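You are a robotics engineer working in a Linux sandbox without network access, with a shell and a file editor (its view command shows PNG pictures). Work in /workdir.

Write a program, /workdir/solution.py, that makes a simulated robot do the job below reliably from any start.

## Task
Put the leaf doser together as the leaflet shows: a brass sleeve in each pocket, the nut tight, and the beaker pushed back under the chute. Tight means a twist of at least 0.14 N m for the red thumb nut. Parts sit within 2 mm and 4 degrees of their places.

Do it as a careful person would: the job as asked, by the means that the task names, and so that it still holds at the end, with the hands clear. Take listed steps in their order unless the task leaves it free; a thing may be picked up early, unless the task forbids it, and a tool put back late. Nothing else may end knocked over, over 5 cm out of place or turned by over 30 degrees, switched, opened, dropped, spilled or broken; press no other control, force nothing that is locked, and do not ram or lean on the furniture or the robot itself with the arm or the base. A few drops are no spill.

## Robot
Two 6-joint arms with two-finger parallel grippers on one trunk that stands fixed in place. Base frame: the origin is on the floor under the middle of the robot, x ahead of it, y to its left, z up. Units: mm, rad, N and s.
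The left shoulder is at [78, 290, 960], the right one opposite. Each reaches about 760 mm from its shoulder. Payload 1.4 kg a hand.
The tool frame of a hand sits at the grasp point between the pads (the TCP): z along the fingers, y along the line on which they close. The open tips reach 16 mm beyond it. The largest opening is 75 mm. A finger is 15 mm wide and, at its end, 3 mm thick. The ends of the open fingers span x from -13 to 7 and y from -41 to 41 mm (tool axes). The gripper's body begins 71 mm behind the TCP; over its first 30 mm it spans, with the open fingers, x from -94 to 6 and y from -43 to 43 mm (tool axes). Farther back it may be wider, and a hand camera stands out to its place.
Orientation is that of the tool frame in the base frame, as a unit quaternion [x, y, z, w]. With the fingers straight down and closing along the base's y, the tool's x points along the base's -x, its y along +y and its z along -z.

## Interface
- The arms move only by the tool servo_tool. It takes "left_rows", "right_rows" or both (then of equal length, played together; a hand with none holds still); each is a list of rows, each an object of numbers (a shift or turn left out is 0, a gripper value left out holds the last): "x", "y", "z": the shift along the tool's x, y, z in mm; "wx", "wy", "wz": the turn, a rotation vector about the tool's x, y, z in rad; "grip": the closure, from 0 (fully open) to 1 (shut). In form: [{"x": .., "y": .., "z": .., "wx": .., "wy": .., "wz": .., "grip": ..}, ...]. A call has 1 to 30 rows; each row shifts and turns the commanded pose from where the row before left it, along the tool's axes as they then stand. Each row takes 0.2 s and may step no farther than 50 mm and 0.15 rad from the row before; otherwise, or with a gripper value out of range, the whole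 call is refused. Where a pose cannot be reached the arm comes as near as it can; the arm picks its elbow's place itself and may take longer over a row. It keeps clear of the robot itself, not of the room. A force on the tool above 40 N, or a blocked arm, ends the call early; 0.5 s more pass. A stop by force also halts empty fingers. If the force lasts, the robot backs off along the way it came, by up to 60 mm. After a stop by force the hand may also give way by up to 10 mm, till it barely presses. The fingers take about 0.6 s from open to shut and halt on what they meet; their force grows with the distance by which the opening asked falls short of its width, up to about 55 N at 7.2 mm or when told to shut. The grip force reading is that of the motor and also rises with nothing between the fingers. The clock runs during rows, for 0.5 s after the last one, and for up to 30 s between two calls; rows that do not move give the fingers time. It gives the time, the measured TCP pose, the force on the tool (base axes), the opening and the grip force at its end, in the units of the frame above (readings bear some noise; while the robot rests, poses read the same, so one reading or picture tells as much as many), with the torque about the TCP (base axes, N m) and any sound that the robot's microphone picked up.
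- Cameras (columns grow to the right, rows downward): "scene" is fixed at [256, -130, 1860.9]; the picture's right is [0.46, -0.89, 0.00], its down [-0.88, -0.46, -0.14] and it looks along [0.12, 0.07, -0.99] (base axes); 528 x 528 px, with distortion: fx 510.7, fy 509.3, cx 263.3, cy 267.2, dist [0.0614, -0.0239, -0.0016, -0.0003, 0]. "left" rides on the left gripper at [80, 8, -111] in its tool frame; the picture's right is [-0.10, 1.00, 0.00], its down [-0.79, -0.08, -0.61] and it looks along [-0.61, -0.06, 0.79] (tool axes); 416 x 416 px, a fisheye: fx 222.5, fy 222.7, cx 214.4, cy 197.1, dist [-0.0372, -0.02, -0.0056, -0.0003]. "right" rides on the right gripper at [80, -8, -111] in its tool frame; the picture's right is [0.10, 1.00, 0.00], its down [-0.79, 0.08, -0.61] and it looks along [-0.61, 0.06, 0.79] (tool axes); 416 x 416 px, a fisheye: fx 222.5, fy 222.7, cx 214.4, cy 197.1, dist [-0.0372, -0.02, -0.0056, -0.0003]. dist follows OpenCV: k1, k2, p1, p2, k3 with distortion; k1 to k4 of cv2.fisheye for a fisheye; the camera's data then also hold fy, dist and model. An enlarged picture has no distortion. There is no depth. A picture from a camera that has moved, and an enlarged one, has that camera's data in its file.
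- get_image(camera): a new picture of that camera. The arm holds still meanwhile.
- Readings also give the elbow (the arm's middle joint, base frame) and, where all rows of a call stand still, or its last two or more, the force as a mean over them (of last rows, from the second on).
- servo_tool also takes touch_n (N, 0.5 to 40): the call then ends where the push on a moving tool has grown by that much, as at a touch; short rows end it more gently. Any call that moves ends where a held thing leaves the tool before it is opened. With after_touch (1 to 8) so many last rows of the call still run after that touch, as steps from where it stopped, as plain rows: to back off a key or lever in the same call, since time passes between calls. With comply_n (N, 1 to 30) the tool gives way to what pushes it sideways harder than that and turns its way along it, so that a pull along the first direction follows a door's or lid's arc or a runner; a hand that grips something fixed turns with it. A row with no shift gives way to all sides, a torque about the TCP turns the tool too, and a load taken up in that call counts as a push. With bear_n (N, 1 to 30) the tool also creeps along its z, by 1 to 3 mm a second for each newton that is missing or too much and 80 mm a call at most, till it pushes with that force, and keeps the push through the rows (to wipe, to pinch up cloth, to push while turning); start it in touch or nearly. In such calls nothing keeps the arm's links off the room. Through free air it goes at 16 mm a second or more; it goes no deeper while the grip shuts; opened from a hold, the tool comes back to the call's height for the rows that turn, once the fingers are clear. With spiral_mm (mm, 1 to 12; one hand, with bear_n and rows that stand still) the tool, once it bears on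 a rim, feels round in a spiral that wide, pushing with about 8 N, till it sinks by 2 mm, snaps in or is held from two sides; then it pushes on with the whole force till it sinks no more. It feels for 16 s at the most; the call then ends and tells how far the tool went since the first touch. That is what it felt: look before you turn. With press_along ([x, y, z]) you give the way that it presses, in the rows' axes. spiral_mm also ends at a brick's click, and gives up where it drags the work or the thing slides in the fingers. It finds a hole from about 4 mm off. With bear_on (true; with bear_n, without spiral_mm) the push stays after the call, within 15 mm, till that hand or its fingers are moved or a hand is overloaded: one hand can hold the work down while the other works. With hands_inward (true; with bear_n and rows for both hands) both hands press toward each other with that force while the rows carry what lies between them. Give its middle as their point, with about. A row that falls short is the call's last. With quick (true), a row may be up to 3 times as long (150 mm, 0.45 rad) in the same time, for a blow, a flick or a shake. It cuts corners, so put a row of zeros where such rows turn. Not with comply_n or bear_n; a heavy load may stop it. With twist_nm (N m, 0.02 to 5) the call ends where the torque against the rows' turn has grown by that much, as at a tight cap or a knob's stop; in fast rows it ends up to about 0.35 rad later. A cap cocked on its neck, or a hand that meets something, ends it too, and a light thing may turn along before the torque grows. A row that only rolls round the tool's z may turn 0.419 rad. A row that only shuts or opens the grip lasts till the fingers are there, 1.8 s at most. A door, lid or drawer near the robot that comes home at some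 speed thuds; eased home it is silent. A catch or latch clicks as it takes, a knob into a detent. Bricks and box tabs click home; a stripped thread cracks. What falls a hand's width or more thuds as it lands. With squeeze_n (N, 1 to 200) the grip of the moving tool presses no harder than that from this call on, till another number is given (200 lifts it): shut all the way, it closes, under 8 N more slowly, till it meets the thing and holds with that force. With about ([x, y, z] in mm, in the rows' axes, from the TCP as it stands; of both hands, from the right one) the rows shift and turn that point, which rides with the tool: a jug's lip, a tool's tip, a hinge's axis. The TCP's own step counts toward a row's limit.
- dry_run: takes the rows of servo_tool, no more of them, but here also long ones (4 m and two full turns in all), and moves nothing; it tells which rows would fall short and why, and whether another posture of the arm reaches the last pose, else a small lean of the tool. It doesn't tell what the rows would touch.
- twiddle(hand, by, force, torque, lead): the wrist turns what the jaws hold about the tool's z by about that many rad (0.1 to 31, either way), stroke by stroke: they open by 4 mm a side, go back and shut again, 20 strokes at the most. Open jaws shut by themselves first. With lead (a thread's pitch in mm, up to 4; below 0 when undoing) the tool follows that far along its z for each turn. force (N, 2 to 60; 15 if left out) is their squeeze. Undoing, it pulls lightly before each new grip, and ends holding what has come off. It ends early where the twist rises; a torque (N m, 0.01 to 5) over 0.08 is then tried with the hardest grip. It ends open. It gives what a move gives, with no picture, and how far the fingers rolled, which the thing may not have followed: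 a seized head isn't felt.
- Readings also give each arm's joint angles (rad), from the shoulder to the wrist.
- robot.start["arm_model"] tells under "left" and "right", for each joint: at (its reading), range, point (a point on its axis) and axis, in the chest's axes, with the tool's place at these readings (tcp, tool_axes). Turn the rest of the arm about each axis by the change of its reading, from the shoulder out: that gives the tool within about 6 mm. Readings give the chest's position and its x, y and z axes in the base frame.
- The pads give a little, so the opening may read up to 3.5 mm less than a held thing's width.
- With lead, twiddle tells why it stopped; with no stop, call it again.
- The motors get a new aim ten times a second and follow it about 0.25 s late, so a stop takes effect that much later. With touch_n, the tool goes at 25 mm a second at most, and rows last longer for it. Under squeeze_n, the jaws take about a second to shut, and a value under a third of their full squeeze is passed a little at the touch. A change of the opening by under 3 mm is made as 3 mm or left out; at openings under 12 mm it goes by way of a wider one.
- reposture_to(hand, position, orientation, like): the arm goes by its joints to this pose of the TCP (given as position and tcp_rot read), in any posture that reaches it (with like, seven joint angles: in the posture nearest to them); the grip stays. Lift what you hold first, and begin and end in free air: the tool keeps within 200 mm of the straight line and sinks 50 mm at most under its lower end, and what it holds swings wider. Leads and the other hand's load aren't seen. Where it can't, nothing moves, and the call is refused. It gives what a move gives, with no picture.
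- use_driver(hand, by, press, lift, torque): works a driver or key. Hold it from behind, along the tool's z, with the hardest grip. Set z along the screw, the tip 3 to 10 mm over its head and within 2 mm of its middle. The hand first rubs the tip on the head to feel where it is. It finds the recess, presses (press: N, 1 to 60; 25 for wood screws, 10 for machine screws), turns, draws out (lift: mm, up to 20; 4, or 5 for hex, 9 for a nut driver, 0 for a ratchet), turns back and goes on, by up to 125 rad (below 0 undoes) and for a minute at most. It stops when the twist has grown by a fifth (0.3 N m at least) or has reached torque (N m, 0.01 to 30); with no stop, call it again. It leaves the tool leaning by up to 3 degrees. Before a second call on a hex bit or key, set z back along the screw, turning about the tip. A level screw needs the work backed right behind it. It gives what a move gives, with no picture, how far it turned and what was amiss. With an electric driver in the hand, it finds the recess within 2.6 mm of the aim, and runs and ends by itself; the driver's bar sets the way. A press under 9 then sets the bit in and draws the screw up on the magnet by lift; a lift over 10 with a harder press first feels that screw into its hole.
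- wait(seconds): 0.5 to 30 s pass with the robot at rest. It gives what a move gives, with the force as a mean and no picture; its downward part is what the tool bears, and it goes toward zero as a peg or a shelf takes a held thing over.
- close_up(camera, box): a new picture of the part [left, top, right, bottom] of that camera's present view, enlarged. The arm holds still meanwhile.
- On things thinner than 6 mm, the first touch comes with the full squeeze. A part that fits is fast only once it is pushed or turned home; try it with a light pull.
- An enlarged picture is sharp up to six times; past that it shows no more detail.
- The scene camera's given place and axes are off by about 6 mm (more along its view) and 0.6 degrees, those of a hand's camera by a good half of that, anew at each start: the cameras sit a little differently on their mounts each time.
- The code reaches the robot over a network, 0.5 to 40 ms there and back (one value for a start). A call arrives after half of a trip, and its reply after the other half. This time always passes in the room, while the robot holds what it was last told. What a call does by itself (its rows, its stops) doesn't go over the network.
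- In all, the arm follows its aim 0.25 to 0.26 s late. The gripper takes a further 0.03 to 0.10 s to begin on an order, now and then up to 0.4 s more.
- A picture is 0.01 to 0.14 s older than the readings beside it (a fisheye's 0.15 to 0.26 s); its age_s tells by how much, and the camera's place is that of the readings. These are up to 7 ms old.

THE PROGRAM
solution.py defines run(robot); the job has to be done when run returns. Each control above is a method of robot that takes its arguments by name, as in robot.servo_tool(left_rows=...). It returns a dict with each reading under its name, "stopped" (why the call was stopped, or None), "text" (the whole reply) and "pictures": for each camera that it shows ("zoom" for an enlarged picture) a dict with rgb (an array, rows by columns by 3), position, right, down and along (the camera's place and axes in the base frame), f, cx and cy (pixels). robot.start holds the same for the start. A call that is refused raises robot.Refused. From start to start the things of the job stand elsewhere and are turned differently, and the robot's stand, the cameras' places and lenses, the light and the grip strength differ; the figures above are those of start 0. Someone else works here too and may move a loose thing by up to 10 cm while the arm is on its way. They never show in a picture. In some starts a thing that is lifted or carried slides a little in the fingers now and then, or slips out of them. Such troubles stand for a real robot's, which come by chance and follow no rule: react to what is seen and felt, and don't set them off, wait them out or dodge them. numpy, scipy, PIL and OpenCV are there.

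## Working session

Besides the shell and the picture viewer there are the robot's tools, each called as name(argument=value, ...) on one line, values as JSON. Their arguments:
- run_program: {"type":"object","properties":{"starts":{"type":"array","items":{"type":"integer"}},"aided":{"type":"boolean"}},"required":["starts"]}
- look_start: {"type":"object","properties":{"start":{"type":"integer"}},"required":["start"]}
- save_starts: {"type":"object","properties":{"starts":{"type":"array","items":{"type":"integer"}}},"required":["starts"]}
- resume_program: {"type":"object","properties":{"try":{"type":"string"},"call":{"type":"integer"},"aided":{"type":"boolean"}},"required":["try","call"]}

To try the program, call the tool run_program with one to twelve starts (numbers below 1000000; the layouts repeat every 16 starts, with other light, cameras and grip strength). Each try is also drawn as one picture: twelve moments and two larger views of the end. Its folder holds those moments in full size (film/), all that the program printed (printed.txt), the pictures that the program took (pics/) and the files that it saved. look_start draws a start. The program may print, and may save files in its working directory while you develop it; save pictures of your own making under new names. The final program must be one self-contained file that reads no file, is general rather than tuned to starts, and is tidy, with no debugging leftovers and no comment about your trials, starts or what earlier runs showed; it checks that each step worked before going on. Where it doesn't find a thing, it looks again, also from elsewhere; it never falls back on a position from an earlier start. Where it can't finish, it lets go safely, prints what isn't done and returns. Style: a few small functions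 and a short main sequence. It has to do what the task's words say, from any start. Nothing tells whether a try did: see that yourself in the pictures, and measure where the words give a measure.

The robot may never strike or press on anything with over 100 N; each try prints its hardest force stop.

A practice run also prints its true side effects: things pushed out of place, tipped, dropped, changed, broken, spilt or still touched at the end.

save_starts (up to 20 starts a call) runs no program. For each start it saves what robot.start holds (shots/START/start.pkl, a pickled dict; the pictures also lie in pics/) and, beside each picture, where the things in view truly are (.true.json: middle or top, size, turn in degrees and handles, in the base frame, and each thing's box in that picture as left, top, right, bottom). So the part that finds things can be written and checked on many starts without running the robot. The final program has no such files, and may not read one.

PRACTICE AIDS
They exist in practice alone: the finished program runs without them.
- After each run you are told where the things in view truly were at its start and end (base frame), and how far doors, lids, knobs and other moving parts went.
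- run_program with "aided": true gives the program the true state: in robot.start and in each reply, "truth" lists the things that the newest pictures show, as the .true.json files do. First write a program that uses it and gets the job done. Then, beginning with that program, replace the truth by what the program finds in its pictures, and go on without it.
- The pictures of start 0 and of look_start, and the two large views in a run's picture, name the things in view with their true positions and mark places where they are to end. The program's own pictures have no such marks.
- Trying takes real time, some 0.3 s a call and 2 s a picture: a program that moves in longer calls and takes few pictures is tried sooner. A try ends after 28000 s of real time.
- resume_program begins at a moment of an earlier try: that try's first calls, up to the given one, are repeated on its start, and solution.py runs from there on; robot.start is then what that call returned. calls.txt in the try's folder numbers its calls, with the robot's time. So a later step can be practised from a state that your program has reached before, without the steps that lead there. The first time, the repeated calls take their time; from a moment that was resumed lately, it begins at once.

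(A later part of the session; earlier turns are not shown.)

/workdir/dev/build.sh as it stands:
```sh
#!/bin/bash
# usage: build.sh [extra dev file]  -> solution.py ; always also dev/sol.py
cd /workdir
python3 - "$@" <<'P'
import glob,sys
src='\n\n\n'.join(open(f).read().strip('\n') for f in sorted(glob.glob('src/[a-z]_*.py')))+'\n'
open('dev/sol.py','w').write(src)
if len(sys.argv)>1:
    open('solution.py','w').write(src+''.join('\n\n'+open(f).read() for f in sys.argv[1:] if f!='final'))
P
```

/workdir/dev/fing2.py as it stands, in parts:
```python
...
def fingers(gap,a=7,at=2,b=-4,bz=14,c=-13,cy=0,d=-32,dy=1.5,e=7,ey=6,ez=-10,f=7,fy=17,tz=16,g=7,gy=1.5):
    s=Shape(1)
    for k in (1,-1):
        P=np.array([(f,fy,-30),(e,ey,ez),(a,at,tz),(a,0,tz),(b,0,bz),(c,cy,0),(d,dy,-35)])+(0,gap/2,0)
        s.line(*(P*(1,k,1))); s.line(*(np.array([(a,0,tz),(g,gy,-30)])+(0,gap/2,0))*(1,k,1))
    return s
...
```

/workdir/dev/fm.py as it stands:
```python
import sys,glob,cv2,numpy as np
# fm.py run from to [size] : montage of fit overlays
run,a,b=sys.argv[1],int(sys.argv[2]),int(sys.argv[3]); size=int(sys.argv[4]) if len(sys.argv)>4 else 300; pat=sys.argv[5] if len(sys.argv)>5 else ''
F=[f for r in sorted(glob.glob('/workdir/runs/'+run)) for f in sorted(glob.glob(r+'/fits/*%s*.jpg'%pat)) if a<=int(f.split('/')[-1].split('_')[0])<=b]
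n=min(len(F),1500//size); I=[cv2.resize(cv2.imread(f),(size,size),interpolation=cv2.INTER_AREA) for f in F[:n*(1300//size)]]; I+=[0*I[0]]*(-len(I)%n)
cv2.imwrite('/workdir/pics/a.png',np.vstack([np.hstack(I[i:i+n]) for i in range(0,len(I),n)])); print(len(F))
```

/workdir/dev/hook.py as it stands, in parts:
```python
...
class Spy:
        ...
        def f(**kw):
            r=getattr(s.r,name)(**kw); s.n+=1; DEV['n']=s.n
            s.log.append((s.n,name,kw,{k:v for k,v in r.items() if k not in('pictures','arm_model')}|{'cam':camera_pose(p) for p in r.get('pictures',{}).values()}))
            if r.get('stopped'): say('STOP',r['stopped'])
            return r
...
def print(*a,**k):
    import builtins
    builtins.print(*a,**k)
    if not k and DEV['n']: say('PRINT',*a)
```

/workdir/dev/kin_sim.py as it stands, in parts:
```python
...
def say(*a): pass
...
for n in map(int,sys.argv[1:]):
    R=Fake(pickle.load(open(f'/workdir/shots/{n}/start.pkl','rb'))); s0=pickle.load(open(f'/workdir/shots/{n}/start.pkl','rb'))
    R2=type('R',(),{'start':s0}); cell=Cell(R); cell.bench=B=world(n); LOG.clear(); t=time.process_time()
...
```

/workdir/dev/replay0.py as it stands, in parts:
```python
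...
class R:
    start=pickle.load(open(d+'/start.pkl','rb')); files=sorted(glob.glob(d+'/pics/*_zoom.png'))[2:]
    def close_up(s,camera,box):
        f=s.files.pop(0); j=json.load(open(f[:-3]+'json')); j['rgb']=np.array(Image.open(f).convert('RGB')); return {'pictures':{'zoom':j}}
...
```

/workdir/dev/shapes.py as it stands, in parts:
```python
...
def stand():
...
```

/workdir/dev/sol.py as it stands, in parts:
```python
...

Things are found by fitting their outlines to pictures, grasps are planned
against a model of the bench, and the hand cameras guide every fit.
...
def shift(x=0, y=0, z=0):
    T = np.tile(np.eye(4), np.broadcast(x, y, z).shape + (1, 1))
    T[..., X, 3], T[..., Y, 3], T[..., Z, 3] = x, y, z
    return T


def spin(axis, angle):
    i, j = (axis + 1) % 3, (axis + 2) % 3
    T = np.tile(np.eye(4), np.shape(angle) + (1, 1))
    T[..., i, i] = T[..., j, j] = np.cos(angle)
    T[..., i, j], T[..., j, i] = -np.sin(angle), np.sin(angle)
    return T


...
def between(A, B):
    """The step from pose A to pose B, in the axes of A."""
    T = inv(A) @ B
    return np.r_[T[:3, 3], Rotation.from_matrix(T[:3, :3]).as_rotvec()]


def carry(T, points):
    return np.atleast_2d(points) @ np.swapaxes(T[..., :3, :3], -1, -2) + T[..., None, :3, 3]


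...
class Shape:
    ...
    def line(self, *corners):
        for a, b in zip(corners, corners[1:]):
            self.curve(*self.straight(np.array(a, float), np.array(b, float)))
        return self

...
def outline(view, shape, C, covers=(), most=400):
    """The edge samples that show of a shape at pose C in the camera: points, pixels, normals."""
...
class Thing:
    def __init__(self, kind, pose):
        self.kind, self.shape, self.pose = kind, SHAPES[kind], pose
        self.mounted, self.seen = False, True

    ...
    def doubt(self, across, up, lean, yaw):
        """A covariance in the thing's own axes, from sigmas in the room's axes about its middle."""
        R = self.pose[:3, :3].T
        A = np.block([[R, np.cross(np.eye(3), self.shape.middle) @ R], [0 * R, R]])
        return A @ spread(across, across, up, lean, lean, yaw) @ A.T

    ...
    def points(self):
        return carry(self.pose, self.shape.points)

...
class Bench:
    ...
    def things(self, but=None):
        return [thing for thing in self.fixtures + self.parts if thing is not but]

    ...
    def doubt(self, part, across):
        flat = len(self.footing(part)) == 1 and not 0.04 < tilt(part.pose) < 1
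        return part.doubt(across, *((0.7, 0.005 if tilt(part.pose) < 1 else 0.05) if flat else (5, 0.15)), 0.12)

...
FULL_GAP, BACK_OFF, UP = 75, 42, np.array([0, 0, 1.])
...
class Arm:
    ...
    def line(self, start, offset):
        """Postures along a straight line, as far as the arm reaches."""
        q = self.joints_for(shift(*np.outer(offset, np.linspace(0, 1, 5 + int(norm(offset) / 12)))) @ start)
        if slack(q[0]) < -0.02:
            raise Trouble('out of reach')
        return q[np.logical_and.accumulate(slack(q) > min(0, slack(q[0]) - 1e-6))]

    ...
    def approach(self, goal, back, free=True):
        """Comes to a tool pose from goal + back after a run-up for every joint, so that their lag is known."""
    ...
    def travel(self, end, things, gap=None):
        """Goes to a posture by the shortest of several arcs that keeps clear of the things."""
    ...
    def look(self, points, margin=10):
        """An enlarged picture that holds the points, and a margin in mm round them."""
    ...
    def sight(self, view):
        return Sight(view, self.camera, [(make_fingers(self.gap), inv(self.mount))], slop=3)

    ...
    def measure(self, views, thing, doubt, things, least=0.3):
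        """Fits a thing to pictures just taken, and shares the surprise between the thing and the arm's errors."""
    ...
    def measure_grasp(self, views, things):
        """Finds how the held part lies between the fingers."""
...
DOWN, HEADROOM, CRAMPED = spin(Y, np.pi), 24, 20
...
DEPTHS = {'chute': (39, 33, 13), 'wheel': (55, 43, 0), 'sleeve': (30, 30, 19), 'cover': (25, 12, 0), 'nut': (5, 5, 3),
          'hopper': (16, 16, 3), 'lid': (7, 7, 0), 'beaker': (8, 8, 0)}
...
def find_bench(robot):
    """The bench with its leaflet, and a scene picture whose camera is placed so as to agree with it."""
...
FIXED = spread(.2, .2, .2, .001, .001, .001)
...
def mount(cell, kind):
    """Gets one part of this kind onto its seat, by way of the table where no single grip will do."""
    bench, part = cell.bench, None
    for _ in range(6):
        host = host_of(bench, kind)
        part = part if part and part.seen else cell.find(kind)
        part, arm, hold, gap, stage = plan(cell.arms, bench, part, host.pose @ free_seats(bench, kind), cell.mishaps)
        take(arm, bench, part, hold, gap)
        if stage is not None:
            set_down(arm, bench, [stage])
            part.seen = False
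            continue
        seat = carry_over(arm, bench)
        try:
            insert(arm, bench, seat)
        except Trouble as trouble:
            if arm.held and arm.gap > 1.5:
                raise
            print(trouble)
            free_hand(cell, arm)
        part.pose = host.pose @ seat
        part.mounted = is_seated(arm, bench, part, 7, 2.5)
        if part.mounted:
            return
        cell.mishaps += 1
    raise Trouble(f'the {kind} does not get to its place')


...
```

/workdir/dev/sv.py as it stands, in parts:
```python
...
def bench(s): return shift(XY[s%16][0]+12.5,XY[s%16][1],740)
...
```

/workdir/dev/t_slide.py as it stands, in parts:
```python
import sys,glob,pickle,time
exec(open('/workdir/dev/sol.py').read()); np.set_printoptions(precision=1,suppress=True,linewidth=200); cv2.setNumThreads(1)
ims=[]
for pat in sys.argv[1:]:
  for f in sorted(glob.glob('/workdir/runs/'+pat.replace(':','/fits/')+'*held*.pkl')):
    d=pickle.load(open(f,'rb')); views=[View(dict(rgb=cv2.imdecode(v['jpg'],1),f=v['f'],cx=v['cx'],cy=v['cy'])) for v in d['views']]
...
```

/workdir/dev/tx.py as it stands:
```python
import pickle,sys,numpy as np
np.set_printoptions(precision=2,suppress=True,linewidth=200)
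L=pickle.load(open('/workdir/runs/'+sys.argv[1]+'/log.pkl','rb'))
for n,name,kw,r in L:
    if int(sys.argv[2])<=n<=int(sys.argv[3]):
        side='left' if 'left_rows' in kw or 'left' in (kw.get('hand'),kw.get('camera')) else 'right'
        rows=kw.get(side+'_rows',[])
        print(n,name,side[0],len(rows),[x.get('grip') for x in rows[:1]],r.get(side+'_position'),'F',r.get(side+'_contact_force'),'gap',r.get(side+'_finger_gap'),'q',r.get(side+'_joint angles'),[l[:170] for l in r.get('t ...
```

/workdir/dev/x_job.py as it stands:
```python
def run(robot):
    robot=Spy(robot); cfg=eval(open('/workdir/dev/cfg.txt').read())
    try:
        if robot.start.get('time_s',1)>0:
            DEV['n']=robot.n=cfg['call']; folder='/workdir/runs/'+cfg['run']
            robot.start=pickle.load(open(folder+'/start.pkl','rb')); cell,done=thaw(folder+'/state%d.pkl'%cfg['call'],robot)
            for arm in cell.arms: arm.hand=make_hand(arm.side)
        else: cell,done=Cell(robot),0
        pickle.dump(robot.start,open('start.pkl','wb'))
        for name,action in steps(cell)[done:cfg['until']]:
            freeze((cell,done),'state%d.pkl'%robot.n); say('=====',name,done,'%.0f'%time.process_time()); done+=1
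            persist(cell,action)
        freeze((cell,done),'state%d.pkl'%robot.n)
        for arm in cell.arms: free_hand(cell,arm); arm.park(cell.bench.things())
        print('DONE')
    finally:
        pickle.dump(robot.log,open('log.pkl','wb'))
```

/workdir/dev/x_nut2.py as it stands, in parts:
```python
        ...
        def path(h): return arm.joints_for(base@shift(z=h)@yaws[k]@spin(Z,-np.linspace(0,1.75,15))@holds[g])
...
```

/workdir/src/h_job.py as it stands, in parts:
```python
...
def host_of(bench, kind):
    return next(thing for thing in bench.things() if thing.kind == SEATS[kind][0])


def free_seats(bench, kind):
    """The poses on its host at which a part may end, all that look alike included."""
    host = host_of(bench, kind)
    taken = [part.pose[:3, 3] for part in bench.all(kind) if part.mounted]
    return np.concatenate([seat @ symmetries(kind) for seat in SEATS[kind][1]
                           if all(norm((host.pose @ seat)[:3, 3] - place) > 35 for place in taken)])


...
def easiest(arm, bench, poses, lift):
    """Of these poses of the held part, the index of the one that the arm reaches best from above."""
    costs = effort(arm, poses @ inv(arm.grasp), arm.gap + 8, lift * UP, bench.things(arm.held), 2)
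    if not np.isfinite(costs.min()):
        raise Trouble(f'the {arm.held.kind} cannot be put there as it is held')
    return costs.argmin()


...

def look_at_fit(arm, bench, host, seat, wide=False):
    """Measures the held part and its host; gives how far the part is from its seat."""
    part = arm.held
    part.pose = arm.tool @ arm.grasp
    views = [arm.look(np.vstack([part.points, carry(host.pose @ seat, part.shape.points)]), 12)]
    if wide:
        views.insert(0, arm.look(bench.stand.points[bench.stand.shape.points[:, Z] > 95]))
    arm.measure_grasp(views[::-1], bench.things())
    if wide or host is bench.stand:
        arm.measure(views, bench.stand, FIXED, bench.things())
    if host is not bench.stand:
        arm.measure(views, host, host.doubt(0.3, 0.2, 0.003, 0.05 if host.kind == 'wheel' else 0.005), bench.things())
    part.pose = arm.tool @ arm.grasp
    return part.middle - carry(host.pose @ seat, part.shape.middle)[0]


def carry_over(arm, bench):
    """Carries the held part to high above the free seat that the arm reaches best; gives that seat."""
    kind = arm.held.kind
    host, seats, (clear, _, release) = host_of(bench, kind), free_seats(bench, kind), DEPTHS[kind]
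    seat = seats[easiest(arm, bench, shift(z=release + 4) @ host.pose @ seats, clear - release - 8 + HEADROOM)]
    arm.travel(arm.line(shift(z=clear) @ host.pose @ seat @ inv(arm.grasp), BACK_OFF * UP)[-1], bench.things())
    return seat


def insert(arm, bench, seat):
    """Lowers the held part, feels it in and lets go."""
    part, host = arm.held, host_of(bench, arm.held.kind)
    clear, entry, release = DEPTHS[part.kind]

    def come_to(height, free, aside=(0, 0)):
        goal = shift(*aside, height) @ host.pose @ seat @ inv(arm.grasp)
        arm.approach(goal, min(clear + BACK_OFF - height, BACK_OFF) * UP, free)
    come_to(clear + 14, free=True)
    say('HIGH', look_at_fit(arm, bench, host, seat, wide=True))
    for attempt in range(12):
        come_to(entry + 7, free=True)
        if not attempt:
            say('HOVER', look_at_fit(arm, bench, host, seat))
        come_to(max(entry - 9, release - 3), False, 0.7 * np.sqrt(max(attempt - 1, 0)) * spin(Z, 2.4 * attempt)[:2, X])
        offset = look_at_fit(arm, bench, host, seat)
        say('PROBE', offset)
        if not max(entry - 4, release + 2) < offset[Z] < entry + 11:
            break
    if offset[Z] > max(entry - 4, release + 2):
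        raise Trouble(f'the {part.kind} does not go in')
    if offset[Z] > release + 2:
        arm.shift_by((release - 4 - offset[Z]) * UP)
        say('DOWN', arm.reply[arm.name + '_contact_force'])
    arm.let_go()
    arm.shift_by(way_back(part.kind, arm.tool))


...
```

View /workdir/pics/a.png

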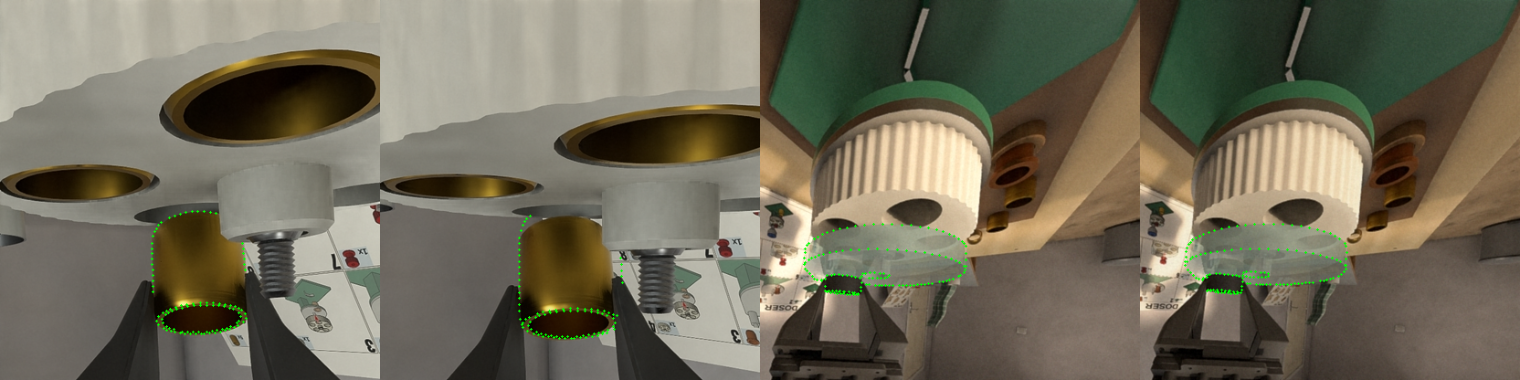

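```bash
cd /workdir && export OMP_NUM_THREADS=1 && cat > /tmp/e.py <<'E'
import sys; sys.path.insert(0,'dev'); from ed import sub
old=open('src/h_job.py').read()
a=old.index('def look_at_fit'); b=old.index('    for attempt in range(12)')
sub('h',old[a:b],'''def look_at_fit(arm, bench, wide=False):
    """Measures the held part and its host; gives how far the part is from its seat."""
    part, host = arm.held, host_of(bench, arm.held.kind)
    part.pose = arm.tool @ arm.grasp
    views = [arm.look(np.vstack([part.points, carry(host.pose @ part.seat, part.shape.points)]), 12)]
    if wide:
        views.insert(0, arm.look(bench.stand.points[bench.stand.shape.points[:, Z] > 95]))
    arm.measure_grasp(views[::-1], bench.things())
    if wide or host is bench.stand:
        arm.measure(views, bench.stand, FIXED, bench.things())
    if host is not bench.stand:
        arm.measure(views, host, host.doubt(0.3, 0.2, 0.003, 0.05 if host.kind == 'wheel' else 0.005), bench.things())
    part.pose = arm.tool @ arm.grasp
    return part.middle - carry(host.pose @ part.seat, part.shape.middle)[0]


def come_to(arm, bench, height, aside=(0, 0), free=True):
    """Lowers the held part to a height above its seat."""
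    part = arm.held
    goal = shift(*aside, height) @ host_of(bench, part.kind).pose @ part.seat @ inv(arm.grasp)
    arm.approach(goal, min(DEPTHS[part.kind][0] + BACK_OFF - height, BACK_OFF) * UP, free)


def carry_over(arm, bench):
    """Carries the held part over the free seat that the arm reaches best, and anew if it has turned in the fingers."""
    part, host = arm.held, host_of(bench, arm.held.kind)
    seats, (clear, _, release) = free_seats(bench, part.kind), DEPTHS[part.kind]
    for _ in range(3):
        grasp = arm.grasp
        seat = seats[easiest(arm, bench, shift(z=release + 4) @ host.pose @ seats, clear - release - 8 + HEADROOM)]
        arm.travel(arm.line(shift(z=clear) @ host.pose @ seat @ inv(grasp), BACK_OFF * UP)[-1], bench.things())
        part.seat = seat
        come_to(arm, bench, clear + 14)
        say('HIGH', look_at_fit(arm, bench, wide=True))
        if norm(between(grasp, arm.grasp)[3:]) < 0.12:
            break


def insert(arm, bench):
    """Feels the held part into its seat and lets go."""
    part, (_, entry, release) = arm.held, DEPTHS[arm.held.kind]
''')
sub('h','''        come_to(entry + 7, free=True)
        if not attempt:
            say('HOVER', look_at_fit(arm, bench, host, seat))
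        come_to(max(entry - 9, release - 3), False, 0.7 * np.sqrt(max(attempt - 1, 0)) * spin(Z, 2.4 * attempt)[:2, X])
        offset = look_at_fit(arm, bench, host, seat)
''','''        come_to(arm, bench, entry + 7)
        if not attempt:
            say('HOVER', look_at_fit(arm, bench))
        aside = 0.7 * np.sqrt(max(attempt - 1, 0)) * spin(Z, 2.4 * attempt)[:2, X]
        come_to(arm, bench, max(entry - 9, release - 3), aside, free=False)
        offset = look_at_fit(arm, bench)
''')
sub('i','''        seat = carry_over(arm, bench)
        try:
            insert(arm, bench, seat)
        except Trouble as trouble:
            if arm.held and arm.gap > 1.5:
                raise
''','''        try:
            carry_over(arm, bench)
            insert(arm, bench)
        except Trouble as trouble:
            if part.seat is None or arm.held and arm.gap > 1.5:
                raise
''')
sub('i',"part.pose = host.pose @ seat\n","part.pose = host.pose @ part.seat\n")
sub('d',"self.mounted, self.seen = False, True","self.seat, self.mounted, self.seen = None, False, True")
E
python3 /tmp/e.py && echo "dict(run='',call=0,until=99)" > dev/cfg.txt && dev/build.sh dev/hook.py dev/x_job.py && timeout 500 python3 dev/kin_sim.py 1 10 | cut -c1-250
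```

```text
1 calls 193 cpu 40 chL30 whL42 slL30 slL40 slL40 slL40 slL60 coR48 nuL40 hoR58 liR55 beR50
10 calls 232 cpu 64 chR50 whL60 slL50 slL60 slL60 slL60 slL40>(495,350,t0) slL60 coR54 hoR42>(599,252,t71) nuR140>(484,-531,t90) nuR70 hoR58 liR65 beR50
```

```bash
cd /workdir && rm -rf runs/00* runs/01* 2>/dev/null; df -h /workdir | tail -1; (nohup sh -c 'for i in $(seq 1 700); do echo $(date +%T) $(free -m | sed -n 2p) $(ps -eo rss,comm --sort=-rss | sed -n 2,4p); sleep 5; done' > /tmp/mem.log 2>&1 &); sleep 1; cat /tmp/mem.log
```

```text
/dev/vda        252G  4.2G   78G   6% /
18:03:37 Mem: 3987 372 3443 13 403 3614 22056 python3.13 14000 process_api 4280 sh
```

run_program(starts=[64,67,68,70,72,74,78])

```text
start 64: the program ran to its end; ended at 1393 s after 539 calls; force stops 0; side effects: none; picture: runs/031_start64/film.png
truly, at the start (base frame, mm): copper chute middle [358.0, 109.0, 759.0], turned 41.0 degrees; dosing wheel middle [484.0, 178.0, 761.0], turned -101.0 degrees; brass dosing sleeve middle [378.0, 206.0, 755.0], turned -168.0 degrees; brass dosing sleeve middle [419.0, 281.0, 755.0], turned 20.0 degrees; brass dosing sleeve middle [553.0, 381.0, 745.0], turned -97.0 degrees; brass dosing sleeve middle [455.0, 366.0, 745.0], turned -5.0 degrees; brass dosing sleeve middle [603.0, 239.0, 749.0], turned 157.0 degrees; wheel cover middle [497.0, -182.0, 754.0], turned -98.0 degrees; steel hopper middle [530.0, -333.0, 797.0], turned -66.0 degrees; hopper lid middle [400.0, -335.0, 754.0], turned -176.0 degrees; catch beaker middle [371.0, -210.0, 761.0], turned -90.0 degrees; red thumb nut middle [375.0, -135.0, 756.0], turned -90.0 degrees; doser stand middle [455.0, -10.0, 824.0], turned -90.0 degrees; doser board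 middle [465.0, -10.0, 745.0], turned -90.0 degrees
truly, at the end (base frame, mm): copper chute middle [428.0, -9.0, 832.0], turned 101.0 degrees; dosing wheel middle [469.0, -9.0, 873.0], turned -90.0 degrees; brass dosing sleeve middle [435.0, 14.0, 867.0], turned -153.0 degrees; brass dosing sleeve middle [481.0, 29.0, 867.0], turned 1.0 degrees; brass dosing sleeve middle [481.0, -48.0, 867.0], turned 170.0 degrees; brass dosing sleeve middle [436.0, -33.0, 867.0], turned -49.0 degrees; wheel cover middle [480.0, -9.0, 896.0], turned -91.0 degrees; steel hopper middle [507.0, -10.0, 952.0], turned -26.0 degrees; hopper lid middle [508.0, -9.0, 1017.0], turned 175.0 degrees; catch beaker middle [429.0, -9.0, 775.0], turned 44.0 degrees; red thumb nut middle [468.0, -9.0, 911.0], turned -126.0 degrees
stopped in row 11 (left hand): the held thing left the tool; the commanded pose is now the measured one
the beaker is not in its place
the beaker is not in its place
the beaker is not in its place
the beaker does not reach its stop
the beaker is not in its place
DONE

start 67: the program ran to its end; ended at 1328 s after 511 calls; force stops 0; side effects: none; picture: runs/031_start67/film.png
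truly, at the start (base frame, mm): copper chute middle [452.0, 105.0, 759.0], turned 38.0 degrees; dosing wheel middle [692.0, 158.0, 760.0], turned 177.0 degrees; brass dosing sleeve middle [480.0, 190.0, 755.0], turned -90.0 degrees; brass dosing sleeve middle [576.0, 241.0, 755.0], turned 114.0 degrees; brass dosing sleeve middle [476.0, 366.0, 745.0], turned 134.0 degrees; brass dosing sleeve middle [648.0, 366.0, 745.0], turned 178.0 degrees; brass dosing sleeve middle [578.0, 321.0, 755.0], turned 13.0 degrees; wheel cover middle [650.0, -201.0, 754.0], turned -130.0 degrees; steel hopper middle [595.0, -369.0, 797.0], turned 60.0 degrees; hopper lid middle [458.0, -332.0, 754.0], turned 26.0 degrees; catch beaker middle [471.0, -210.0, 761.0], turned -90.0 degrees; red thumb nut middle [512.0, -153.0, 756.0], turned 18.0 degrees
truly, at the end (base frame, mm): copper chute middle [528.0, -9.0, 832.0], turned 68.0 degrees; dosing wheel middle [568.0, -9.0, 873.0], turned 127.0 degrees; brass dosing sleeve middle [536.0, 13.0, 867.0], turned -94.0 degrees; brass dosing sleeve middle [581.0, -47.0, 867.0], turned 52.0 degrees; brass dosing sleeve middle [609.0, -9.0, 867.0], turned -171.0 degrees; brass dosing sleeve middle [536.0, -34.0, 867.0], turned 21.0 degrees; wheel cover middle [581.0, -9.0, 896.0], turned -91.0 degrees; steel hopper middle [608.0, -9.0, 952.0], turned 103.0 degrees; hopper lid middle [608.0, -8.0, 1017.0], turned 96.0 degrees; catch beaker middle [529.0, -9.0, 775.0], turned -117.0 degrees; red thumb nut middle [568.0, -9.0, 911.0], turned -3.0 degrees
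stopped in row 10 (left hand): the held thing left the tool; the commanded pose is now the measured one
the sleeve cannot be gripped as planned
the hopper is not in the fingers
DONE

start 68: the program ran to its end; ended at 1254 s after 482 calls; force stops 0; side effects: none; picture: runs/031_start68/film.png
truly, at the start (base frame, mm): copper chute middle [410.0, 254.0, 759.0], turned -33.0 degrees; dosing wheel middle [550.0, 240.0, 761.0], turned -90.0 degrees; brass dosing sleeve middle [356.0, 310.0, 744.0], turned -81.0 degrees; brass dosing sleeve middle [555.0, 426.0, 745.0], turned -146.0 degrees; brass dosing sleeve middle [628.0, 333.0, 755.0], turned -137.0 degrees; brass dosing sleeve middle [668.0, 410.0, 744.0], turned 118.0 degrees; brass dosing sleeve middle [426.0, 385.0, 755.0], turned 114.0 degrees; wheel cover middle [547.0, -132.0, 754.0], turned -98.0 degrees; steel hopper middle [574.0, -291.0, 797.0], turned -149.0 degrees; hopper lid middle [399.0, -328.0, 753.0], turned -28.0 degrees; catch beaker middle [404.0, -190.0, 761.0], turned -118.0 degrees; red thumb nut middle [416.0, -102.0, 756.0], turned 97.0 degrees; doser stand middle [505.0, 40.0, 824.0], turned -90.0 degrees; doser board middle [515.0, 40.0, 745.0], turned -90.0 degrees
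truly, at the end (base frame, mm): copper chute middle [477.0, 40.0, 832.0], turned -14.0 degrees; dosing wheel middle [518.0, 40.0, 873.0], turned -92.0 degrees; brass dosing sleeve middle [529.0, 2.0, 867.0], turned 132.0 degrees; brass dosing sleeve middle [531.0, 78.0, 867.0], turned 165.0 degrees; brass dosing sleeve middle [557.0, 39.0, 867.0], turned -82.0 degrees; brass dosing sleeve middle [486.0, 64.0, 867.0], turned 38.0 degrees; wheel cover middle [530.0, 41.0, 896.0], turned -91.0 degrees; steel hopper middle [558.0, 41.0, 952.0], turned -114.0 degrees; hopper lid middle [559.0, 41.0, 1017.0], turned 73.0 degrees; catch beaker middle [478.0, 40.0, 775.0], turned -175.0 degrees; red thumb nut middle [517.0, 40.0, 911.0], turned 118.0 degrees
DONE

start 70: the program crashed; ended at 807 s after 346 calls; force stops 0; side effects: none; picture: runs/031_start70/film.png
truly, at the start (base frame, mm): copper chute middle [440.0, 175.0, 759.0], turned -90.0 degrees; dosing wheel middle [625.0, 200.0, 761.0], turned -170.0 degrees; brass dosing sleeve middle [515.0, 204.0, 755.0], turned -55.0 degrees; brass dosing sleeve middle [481.0, 295.0, 755.0], turned 135.0 degrees; brass dosing sleeve middle [548.0, 434.0, 745.0], turned -71.0 degrees; brass dosing sleeve middle [436.0, 460.0, 745.0], turned 6.0 degrees; brass dosing sleeve middle [603.0, 346.0, 755.0], turned 3.0 degrees; wheel cover middle [547.0, -132.0, 754.0], turned -98.0 degrees; steel hopper middle [572.0, -286.0, 797.0], turned 70.0 degrees; hopper lid middle [431.0, -315.0, 754.0], turned 62.0 degrees; catch beaker middle [383.0, -156.0, 758.0], turned 143.0 degrees; red thumb nut middle [355.0, -77.0, 745.0], turned 87.0 degrees; doser stand middle [505.0, 40.0, 824.0], turned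 -90.0 degrees; doser board middle [515.0, 40.0, 745.0], turned -90.0 degrees
truly, at the end (base frame, mm): copper chute middle [478.0, 40.0, 832.0], turned -62.0 degrees; dosing wheel middle [518.0, 41.0, 873.0], turned -162.0 degrees; brass dosing sleeve middle [486.0, 17.0, 867.0], turned -60.0 degrees; brass dosing sleeve middle [531.0, 79.0, 867.0], turned 97.0 degrees; brass dosing sleeve middle [558.0, 41.0, 867.0], turned -121.0 degrees; brass dosing sleeve middle [485.0, 63.0, 867.0], turned -81.0 degrees; brass dosing sleeve middle [530.0, 3.0, 867.0], turned -48.0 degrees; wheel cover middle [530.0, 41.0, 896.0], turned -91.0 degrees; steel hopper middle [572.0, -286.0, 797.0], turned 70.0 degrees; hopper lid middle [431.0, -315.0, 754.0], turned 62.0 degrees; catch beaker middle [383.0, -156.0, 757.0], turned 143.0 degrees; red thumb nut middle [526.0, 5.0, 909.0], turned -142.0 degrees
the sleeve is not where it was
the nut is not in its place
Traceback (most recent call last):
  File "solution.py", line 1667, in run
    persist(cell,action)
    ~~~~~~~^^^^^^^^^^^^^
  File "solution.py", line 1538, in persist
    return action()
  File "solution.py", line 1548, in <lambda>
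    return f'put the {kind} in place', lambda: mount(cell, kind)
                                               ~~~~~^^^^^^^^^^^^
  File "solution.py", line 1508, in mount
    part = part if part and part.seen else cell.find(kind)
                                           ~~~~~~~~~^^^^^^
  File "solution.py", line 1262, in find
    raise Hopeless(f'the {kind} is nowhere to be seen')
<run_path>.Hopeless: the nut is nowhere to be seen

start 72: the program crashed; ended at 175 s after 180 calls; force stops 0; side effects: none; picture: runs/031_start72/film.png
truly, at the start (base frame, mm): copper chute middle [352.0, 77.0, 759.0], turned -1.0 degrees; dosing wheel middle [529.0, 111.0, 761.0], turned 78.0 degrees; brass dosing sleeve middle [311.0, 136.0, 744.0], turned -92.0 degrees; brass dosing sleeve middle [464.0, 241.0, 755.0], turned -150.0 degrees; brass dosing sleeve middle [393.0, 359.0, 745.0], turned 158.0 degrees; brass dosing sleeve middle [428.0, 329.0, 745.0], turned -2.0 degrees; brass dosing sleeve middle [506.0, 336.0, 745.0], turned -46.0 degrees; wheel cover middle [540.0, -251.0, 754.0], turned 156.0 degrees; steel hopper middle [518.0, -415.0, 797.0], turned 166.0 degrees; hopper lid middle [341.0, -407.0, 754.0], turned 64.0 degrees; catch beaker middle [371.0, -260.0, 761.0], turned -90.0 degrees; red thumb nut middle [380.0, -194.0, 756.0], turned -128.0 degrees; doser stand middle [455.0, -60.0, 824.0], turned -90.0 degrees; doser board middle [465.0, -60.0, 745.0], turned -90.0 degrees
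truly, at the end (base frame, mm): copper chute middle [352.0, 77.0, 759.0], turned -1.0 degrees; dosing wheel middle [529.0, 111.0, 761.0], turned 78.0 degrees; brass dosing sleeve middle [311.0, 136.0, 744.0], turned -92.0 degrees; brass dosing sleeve middle [464.0, 241.0, 755.0], turned -150.0 degrees; brass dosing sleeve middle [393.0, 359.0, 745.0], turned 158.0 degrees; brass dosing sleeve middle [428.0, 329.0, 745.0], turned -2.0 degrees; brass dosing sleeve middle [506.0, 336.0, 745.0], turned -46.0 degrees; wheel cover middle [540.0, -251.0, 754.0], turned 156.0 degrees; steel hopper middle [518.0, -415.0, 797.0], turned 166.0 degrees; hopper lid middle [341.0, -407.0, 754.0], turned 64.0 degrees; catch beaker middle [371.0, -260.0, 761.0], turned -90.0 degrees; red thumb nut middle [380.0, -194.0, 756.0], turned -128.0 degrees
the stand is not in sight
the stand is not in sight
the stand is not in sight
the stand is not in sight
the stand is not in sight
the stand is not in sight
the stand is not in sight
the stand is not in sight
the stand is not in sight
the stand is not in sight
Traceback (most recent call last):
  File "solution.py", line 1667, in run
    persist(cell,action)
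    ~~~~~~~^^^^^^^^^^^^^
  File "solution.py", line 1542, in persist
    raise Hopeless('that went wrong too often')
<run_path>.Hopeless: that went wrong too often

start 74: the program crashed; ended at 1929 s after 649 calls; force stops 0; side effects: none; picture: runs/031_start74/film.png
truly, at the start (base frame, mm): copper chute middle [500.0, 113.0, 759.0], turned 172.0 degrees; dosing wheel middle [691.0, 175.0, 761.0], turned -51.0 degrees; brass dosing sleeve middle [511.0, 174.0, 755.0], turned 148.0 degrees; brass dosing sleeve middle [542.0, 224.0, 755.0], turned -7.0 degrees; brass dosing sleeve middle [618.0, 346.0, 745.0], turned 142.0 degrees; brass dosing sleeve middle [525.0, 356.0, 745.0], turned 64.0 degrees; brass dosing sleeve middle [549.0, 275.0, 755.0], turned -94.0 degrees; wheel cover middle [647.0, -231.0, 754.0], turned -98.0 degrees; steel hopper middle [665.0, -350.0, 797.0], turned -90.0 degrees; hopper lid middle [511.0, -403.0, 754.0], turned 68.0 degrees; catch beaker middle [521.0, -260.0, 761.0], turned -90.0 degrees; red thumb nut middle [764.0, -360.0, 745.0], turned -82.0 degrees
truly, at the end (base frame, mm): copper chute middle [577.0, -60.0, 832.0], turned 152.0 degrees; dosing wheel middle [619.0, -59.0, 873.0], turned -92.0 degrees; brass dosing sleeve middle [588.0, -33.0, 867.0], turned 129.0 degrees; brass dosing sleeve middle [630.0, -97.0, 867.0], turned 105.0 degrees; brass dosing sleeve middle [585.0, -81.0, 867.0], turned 46.0 degrees; brass dosing sleeve middle [659.0, -61.0, 867.0], turned -127.0 degrees; wheel cover middle [631.0, -58.0, 896.0], turned -91.0 degrees; steel hopper middle [664.0, -538.0, 762.0], turned -33.0 degrees; hopper lid middle [514.0, -403.0, 754.0], turned 69.0 degrees; catch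 beaker middle [522.0, -260.0, 761.0], turned -90.0 degrees; red thumb nut middle [618.0, -59.0, 911.0], turned -126.0 degrees
stopped in row 6 (left hand): the held thing left the tool; the commanded pose is now the measured one
the sleeve is not where it was
the hopper is not in the fingers
the hopper is not in the fingers
the hopper cannot be gripped as planned
Traceback (most recent call last):
  File "solution.py", line 1667, in run
    persist(cell,action)
    ~~~~~~~^^^^^^^^^^^^^
  File "solution.py", line 1538, in persist
    return action()
  File "solution.py", line 1548, in <lambda>
    return f'put the {kind} in place', lambda: mount(cell, kind)
                                               ~~~~~^^^^^^^^^^^^
  File "solution.py", line 1508, in mount
    part = part if part and part.seen else cell.find(kind)
                                           ~~~~~~~~~^^^^^^
  File "solution.py", line 1262, in find
    raise Hopeless(f'the {kind} is nowhere to be seen')
<run_path>.Hopeless: the hopper is nowhere to be seen

start 78: the program ran to its end; ended at 1347 s after 517 calls; force stops 0; side effects: none; picture: runs/031_start78/film.png
truly, at the start (base frame, mm): copper chute middle [299.0, 140.0, 744.0], turned 91.0 degrees; dosing wheel middle [558.0, 172.0, 761.0], turned 59.0 degrees; brass dosing sleeve middle [426.0, 126.0, 755.0], turned -81.0 degrees; brass dosing sleeve middle [568.0, 317.0, 745.0], turned 31.0 degrees; brass dosing sleeve middle [492.0, 336.0, 745.0], turned 4.0 degrees; brass dosing sleeve middle [393.0, 295.0, 755.0], turned 44.0 degrees; brass dosing sleeve middle [370.0, 213.0, 755.0], turned 73.0 degrees; wheel cover middle [497.0, -232.0, 754.0], turned -98.0 degrees; steel hopper middle [474.0, -360.0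, 797.0], turned 5.0 degrees; hopper lid middle [364.0, -394.0, 754.0], turned -114.0 degrees; catch beaker middle [371.0, -260.0, 761.0], turned -90.0 degrees; red thumb nut middle [375.0, -185.0, 756.0], turned -90.0 degrees; doser stand middle [455.0, -60.0, 824.0], turned -90.0 degrees; doser board middle [465.0, -60.0, 745.0], turned -90.0 degrees
truly, at the end (base frame, mm): copper chute middle [427.0, -60.0, 832.0], turned -155.0 degrees; dosing wheel middle [468.0, -59.0, 873.0], turned 55.0 degrees; brass dosing sleeve middle [436.0, -83.0, 867.0], turned -83.0 degrees; brass dosing sleeve middle [481.0, -21.0, 867.0], turned 46.0 degrees; brass dosing sleeve middle [436.0, -37.0, 867.0], turned 98.0 degrees; wheel cover middle [480.0, -59.0, 896.0], turned -90.0 degrees; steel hopper middle [507.0, -59.0, 952.0], turned 55.0 degrees; hopper lid middle [507.0, -58.0, 1017.0], turned -24.0 degrees; catch beaker middle [429.0, -59.0, 775.0], turned -106.0 degrees; red thumb nut middle [468.0, -60.0, 911.0], turned -130.0 degrees
DONE
```

```bash
cd /workdir; pkill -f mem.log; sort -k4 -n /tmp/mem.log | tail -2; grep -v ' fit ' runs/031_start70/log.txt | awk '$1>=205 && $1<=275' | cut -c1-170; ls runs/031_start72/ runs/031_start72/pics | head -30
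```

```text
18:07:29 Mem: 3987 2631 1092 13 496 1356 439176 python3.13 426756 python3.13 424548 python3.13
18:06:59 Mem: 3987 2648 1072 13 498 1338 438736 python3.13 426316 python3.13 424236 python3.13
206 END [-0.9  0.2  1.4 -0.  -0.  -0.2]
206 ===== put the nut in place 9 123
208 update 1s nut [346. -70. 745.] tilt 91 az 177 -> nut [342. -72. 746.] tilt 92 az -178 0.39 missing []
208 plan nut left pitch 60 gap 52.4 stage False 1s
213   app [0.2 0.2 0.9] q [ 1.9 -4.6  2.2  1.2 -4.4  5.1] F [-2.2, 4.0, 2.9]
216 taken 29.4 [-0.6 -0.3  2.2 -0.1 -0.5  0.3]
219   app [ 0.8  0.8 -2.8] q [ 2.   8.  -6.   7.4  0.2  0. ] F [0.4, -0.8, 0.7]
221 HIGH [ 0.9  0.7 16.1]
222   app [ 0.5 -0.2 -2.6] q [ 1.5  8.7 -6.6  6.3 -5.5  3.7] F [0.0, -0.4, 1.8]
223 HOVER [ 0.4 -0.1  9.4]
224   app [-0.3 -2.3  4.3] q [ -4.6  -8.1   6.2 -15.8   1.6  -2.5] F [0.0, 0.0, 2.2]
225 PROBE [-0.1 -2.4  4.4]
234 PRINT the nut is not in its place
236 update 2s nut [509.  45. 918.] tilt 0 az 0 ->  missing ['nut']
253 update 2s None ->  missing ['nut']
256 update 0s None ->  missing ['nut']
260 update 0s None ->  missing ['nut']
263 update 0s None ->  missing ['nut']
266 update 0s None ->  missing ['nut']
270 update 0s None ->  missing ['nut']
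275 update 0s None ->  missing ['nut']
runs/031_start72/:
calls.txt
film
film.png
fits
log.pkl
log.txt
pics
printed.txt
solution.py
start.pkl
state0.pkl

runs/031_start72/pics:
000_left.json
000_left.png
000_right.json
000_right.png
000_scene.json
000_scene.png
002_zoom.json
002_zoom.png
006_zoom.json
006_zoom.png
009_zoom.json
009_zoom.png
010_zoom.json
010_zoom.png
011_zoom.json
011_zoom.png
```

```bash
cd /workdir && export OMP_NUM_THREADS=1; python3 dev/fm.py 031_start70 216 236 380; python3 dev/tx.py 031_start70 224 229 | cut -c1-200; grep ' fit ' runs/031_start70/log.txt | awk '$1>=216 && $1<=236' | cut -c1-100
```

```text
16
224 servo_tool l 17 [None] [507.4, 37.8, 954.6] F [0.0, 0.0, 2.2] gap 29.4 q [0.475, 0.297, 0.0, 2.007, -0.305, 1.37, -0.093] []
225 close_up l 0 [] None F None gap None q None []
226 servo_tool l 3 [0.395] [507.5, 38.0, 954.4] F [-0.6, 0.3, 1.7] gap 45.1 q [0.473, 0.297, 0.0, 2.007, -0.307, 1.37, -0.094] []
227 servo_tool l 10 [None] [509.5, 38.8, 998.5] F [-1.8, -0.1, -1.3] gap 45.1 q [0.471, 0.236, 0.0, 1.897, -0.133, 1.37, -0.098] []
228 close_up l 0 [] None F None gap None q None []
229 servo_tool l 17 [0.0] [470.9, 54.4, 1037.1] F [-2.3, 4.5, -2.0] gap 74.9 q [0.799, 0.67, 0.0, 0.904, 1.227, 2.21, -0.77] []
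216   fit l held nut 0.43 [-3.   0.2  0.4 -0.1  0.3  0. ] sd [3.4 1.1 2.5 1.7 4.6 1.7] -> [0.4 0.1 0
221   fit l held nut 0.43 [ 0.2 -0.  -0.1  0.   0.4  0. ] sd [3.4 1.1 2.5 1.7 4.6 1.7] -> [0.5 0.1 0
221   fit l stand 0.65 [-0.2 -0.3 -0.  -0.1  0.1  0.1] sd [5.2 4.2 4.8 0.6 0.8 0.6] -> [0.4 0.4 0.2 
223   fit l held nut 0.42 [-0.   0.   0.1 -0.1 -0.2 -0. ] sd [3.4 1.1 2.5 1.7 4.6 1.7] -> [0.4 0.1 0
223   fit l stand 0.29 [-0.3  0.4 -0.5  0.   0.1  0. ] sd [1.1 0.8 0.9 0.2 0.2 0.3] -> [0.6 0.6 0.1 
225   fit l held nut 0.23 [-7.1 -1.1  2.7 -1.3 22.2  0.2] sd [6.9 1.1 6.  1.7 6.9 1.7] -> [0.7 0.2 0
225   fit l stand 0.17 [-0.9  0.  -0.8  0.   0.1 -0. ] sd [1.4 1.1 1.3 0.2 0.3 0.3] -> [0.7 0.7 0.2 
228   fit l stand 0.00 [ 0.4  0.2  0.1  0.  -0.   0. ] sd [2.2 1.6 1.9 0.3 0.3 0.3] -> [1.  0.7 0.5 
228   fit l nut 0.14 [-1.1 -1.1 -6.8  1.3 -0.1 -0. ] sd [2.5 2.3 5.3 1.7 1.8 1.8] -> [1.2 0.3 0.4 0.
230   fit l stand 0.21 [-1.4 -0.8 -0.8 -0.   0.2 -0.1] sd [4.6 4.8 3.2 0.7 0.7 0.4] -> [1.4 1.  1.5 
230   fit l nut 0.07 [-1.   1.1 -1.8  0.5 -0.6  0. ] sd [4.2 2.9 5.9 1.8 1.9 1.8] -> [1.6 0.4 3.6 1.
232   fit l stand 0.17 [ 0.8  1.2 -0.8  0.2 -0.   0.1] sd [5.7 3.5 3.8 0.6 0.9 0.4] -> [1.8 1.4 1.3 
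232   fit l nut 0.08 [-1.9 -8.3  9.4 -0.6 -0.6 -0.3] sd [3.5 3.7 6.3 1.9 1.9 1.8] -> [1.5 0.5 1.1 1.
234   fit l stand 0.00 [ 3.2 -0.6  1.5 -0.1 -0.4  0.1] sd [6.5 5.2 3.6 0.7 0.8 0.6] -> [2.4 2.4 1.9 
234   fit l nut 0.18 [-6.8  5.7 -1.7 -1.3  2.3  0.4] sd [4.8 4.1 6.2 1.8 1.9 1.8] -> [1.2 0.5 1.1 0.
```

View /workdir/pics/a.png

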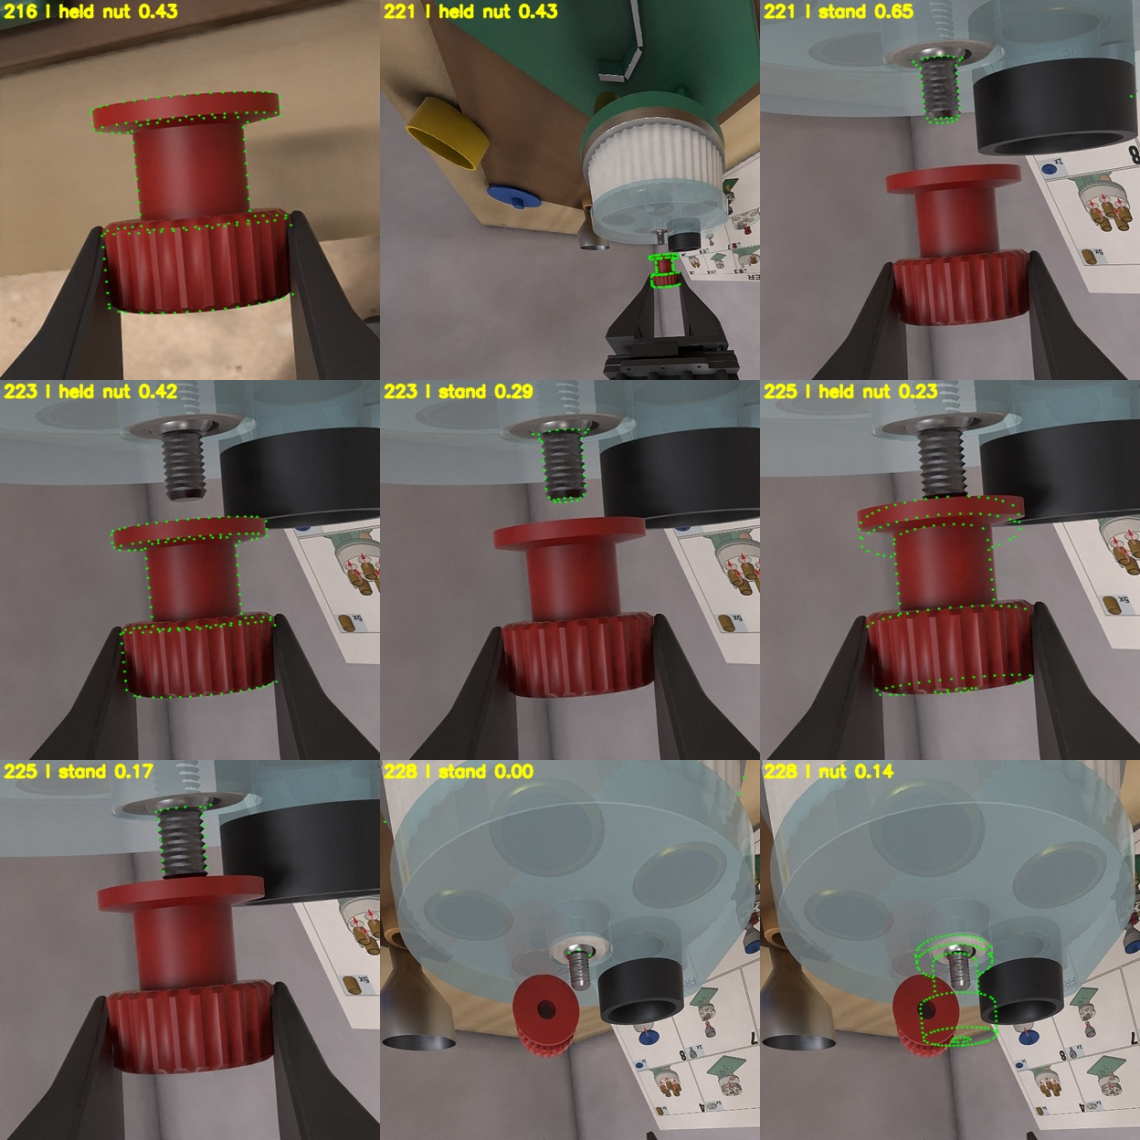

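```bash
cd /workdir && for d in runs/028* runs/03*; do awk -v d=${d:5} '/ plan /{k=$3} /PROBE|DOWN|END/{ if(k=="nut"){ s=s" | "$2" "$3$4" "$5" "$6} } /tighten/{k=""} /NUT 0 /{n=$4} END{if(s)print d, s, "h0", n}' $d/log.txt; done | cut -c1-220
```

```text
030_start49  | PROBE [0.60. 3.1]  | END [0.3 0.4 0.3 h0 7.39
030_start50  | PROBE [-0.10.2 0.5]  | END [0.1 -0.3 0.3 h0 7.06
030_start57  | PROBE [-0.5-0. -0.2]  | END [0.2 -0.2 0.7 h0 7.28
030_start59  | PROBE [0.81. 4.2]  | END [0.3 -1.6 1.6 h0 7.32
030_start60  | PROBE [0.40.7 0.9]  | END [-0.0.3 1.6 0.1 h0 7.37
031_start64  | PROBE [-0.1-0.2 1.3]  | END [0.4 -0.8 0.5 h0 7.33
031_start67  | PROBE [0.80.5 3.1]  | END [0.1 -0.3 1.2 h0 7.38
031_start68  | PROBE [-0.30.1 -0.1]  | END [-0.30.3 1.5 0.1 h0 7.40
031_start70  | PROBE [-0.1-2.4 4.4]  h0 
031_start74  | PROBE [1.5 -0.9 4.6] | END [0.4 -0.5 0.6 h0 7.64
031_start78  | PROBE [1.8 -0.3 3.1] | END [0. -0.9 0.9 h0 7.37
```

```bash
cd /workdir && export OMP_NUM_THREADS=1; cat > dev/t_bench.py <<'E'
import sys,json,glob,pickle
exec(open('/workdir/dev/sol.py').read()); from PIL import Image
np.set_printoptions(precision=1,suppress=True,linewidth=200); cv2.setNumThreads(1)
def load(f): j=json.load(open(f[:-3]+'json')); j['rgb']=np.array(Image.open(f).convert('RGB')); return j
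for run in sys.argv[1:]:
    d='/workdir/runs/'+run
    class R:
        start=pickle.load(open(d+'/start.pkl','rb')); files=sorted(glob.glob(d+'/pics/*_zoom.png'))[2:]
        def close_up(s,camera,box): return {'pictures':{'zoom':load(s.files.pop(0))}}
    _l=locate; _a=agreement
    def locate(sight,shape,poses,reach,cell):
        T=_l(sight,shape,poses,reach,cell); print(run,'located',T[:3,3],np.degrees(np.arctan2(T[1,0],T[0,0])))
        if cell==2:
            im=sight.view.rgb.copy()
            for x,y in outline(sight.view,shape,inv(sight.camera)@T)[1]: cv2.circle(im,(int(x),int(y)),1,(0,255,0),-1)
            cv2.imwrite('/workdir/pics/a.png',cv2.resize(im,(900,900))[...,::-1])
        return T
    def agreement(*a): s=_a(*a); print('agreement %.2f'%s); return s
    try: find_bench(R())
    except Exception as e: print(repr(e))
    locate=_l; agreement=_a
E
python3 dev/t_bench.py 031_start78 031_start72
```

```text
031_start78 located [466.9 -59.5 740. ] 0.0
agreement 0.60
031_start78 located [703.3  -3.7 730. ] 2.690324595321702
031_start72 located [464.6 -42.7 740. ] -2.8647889756541156
agreement 0.23
Trouble('the stand is not in sight')
```

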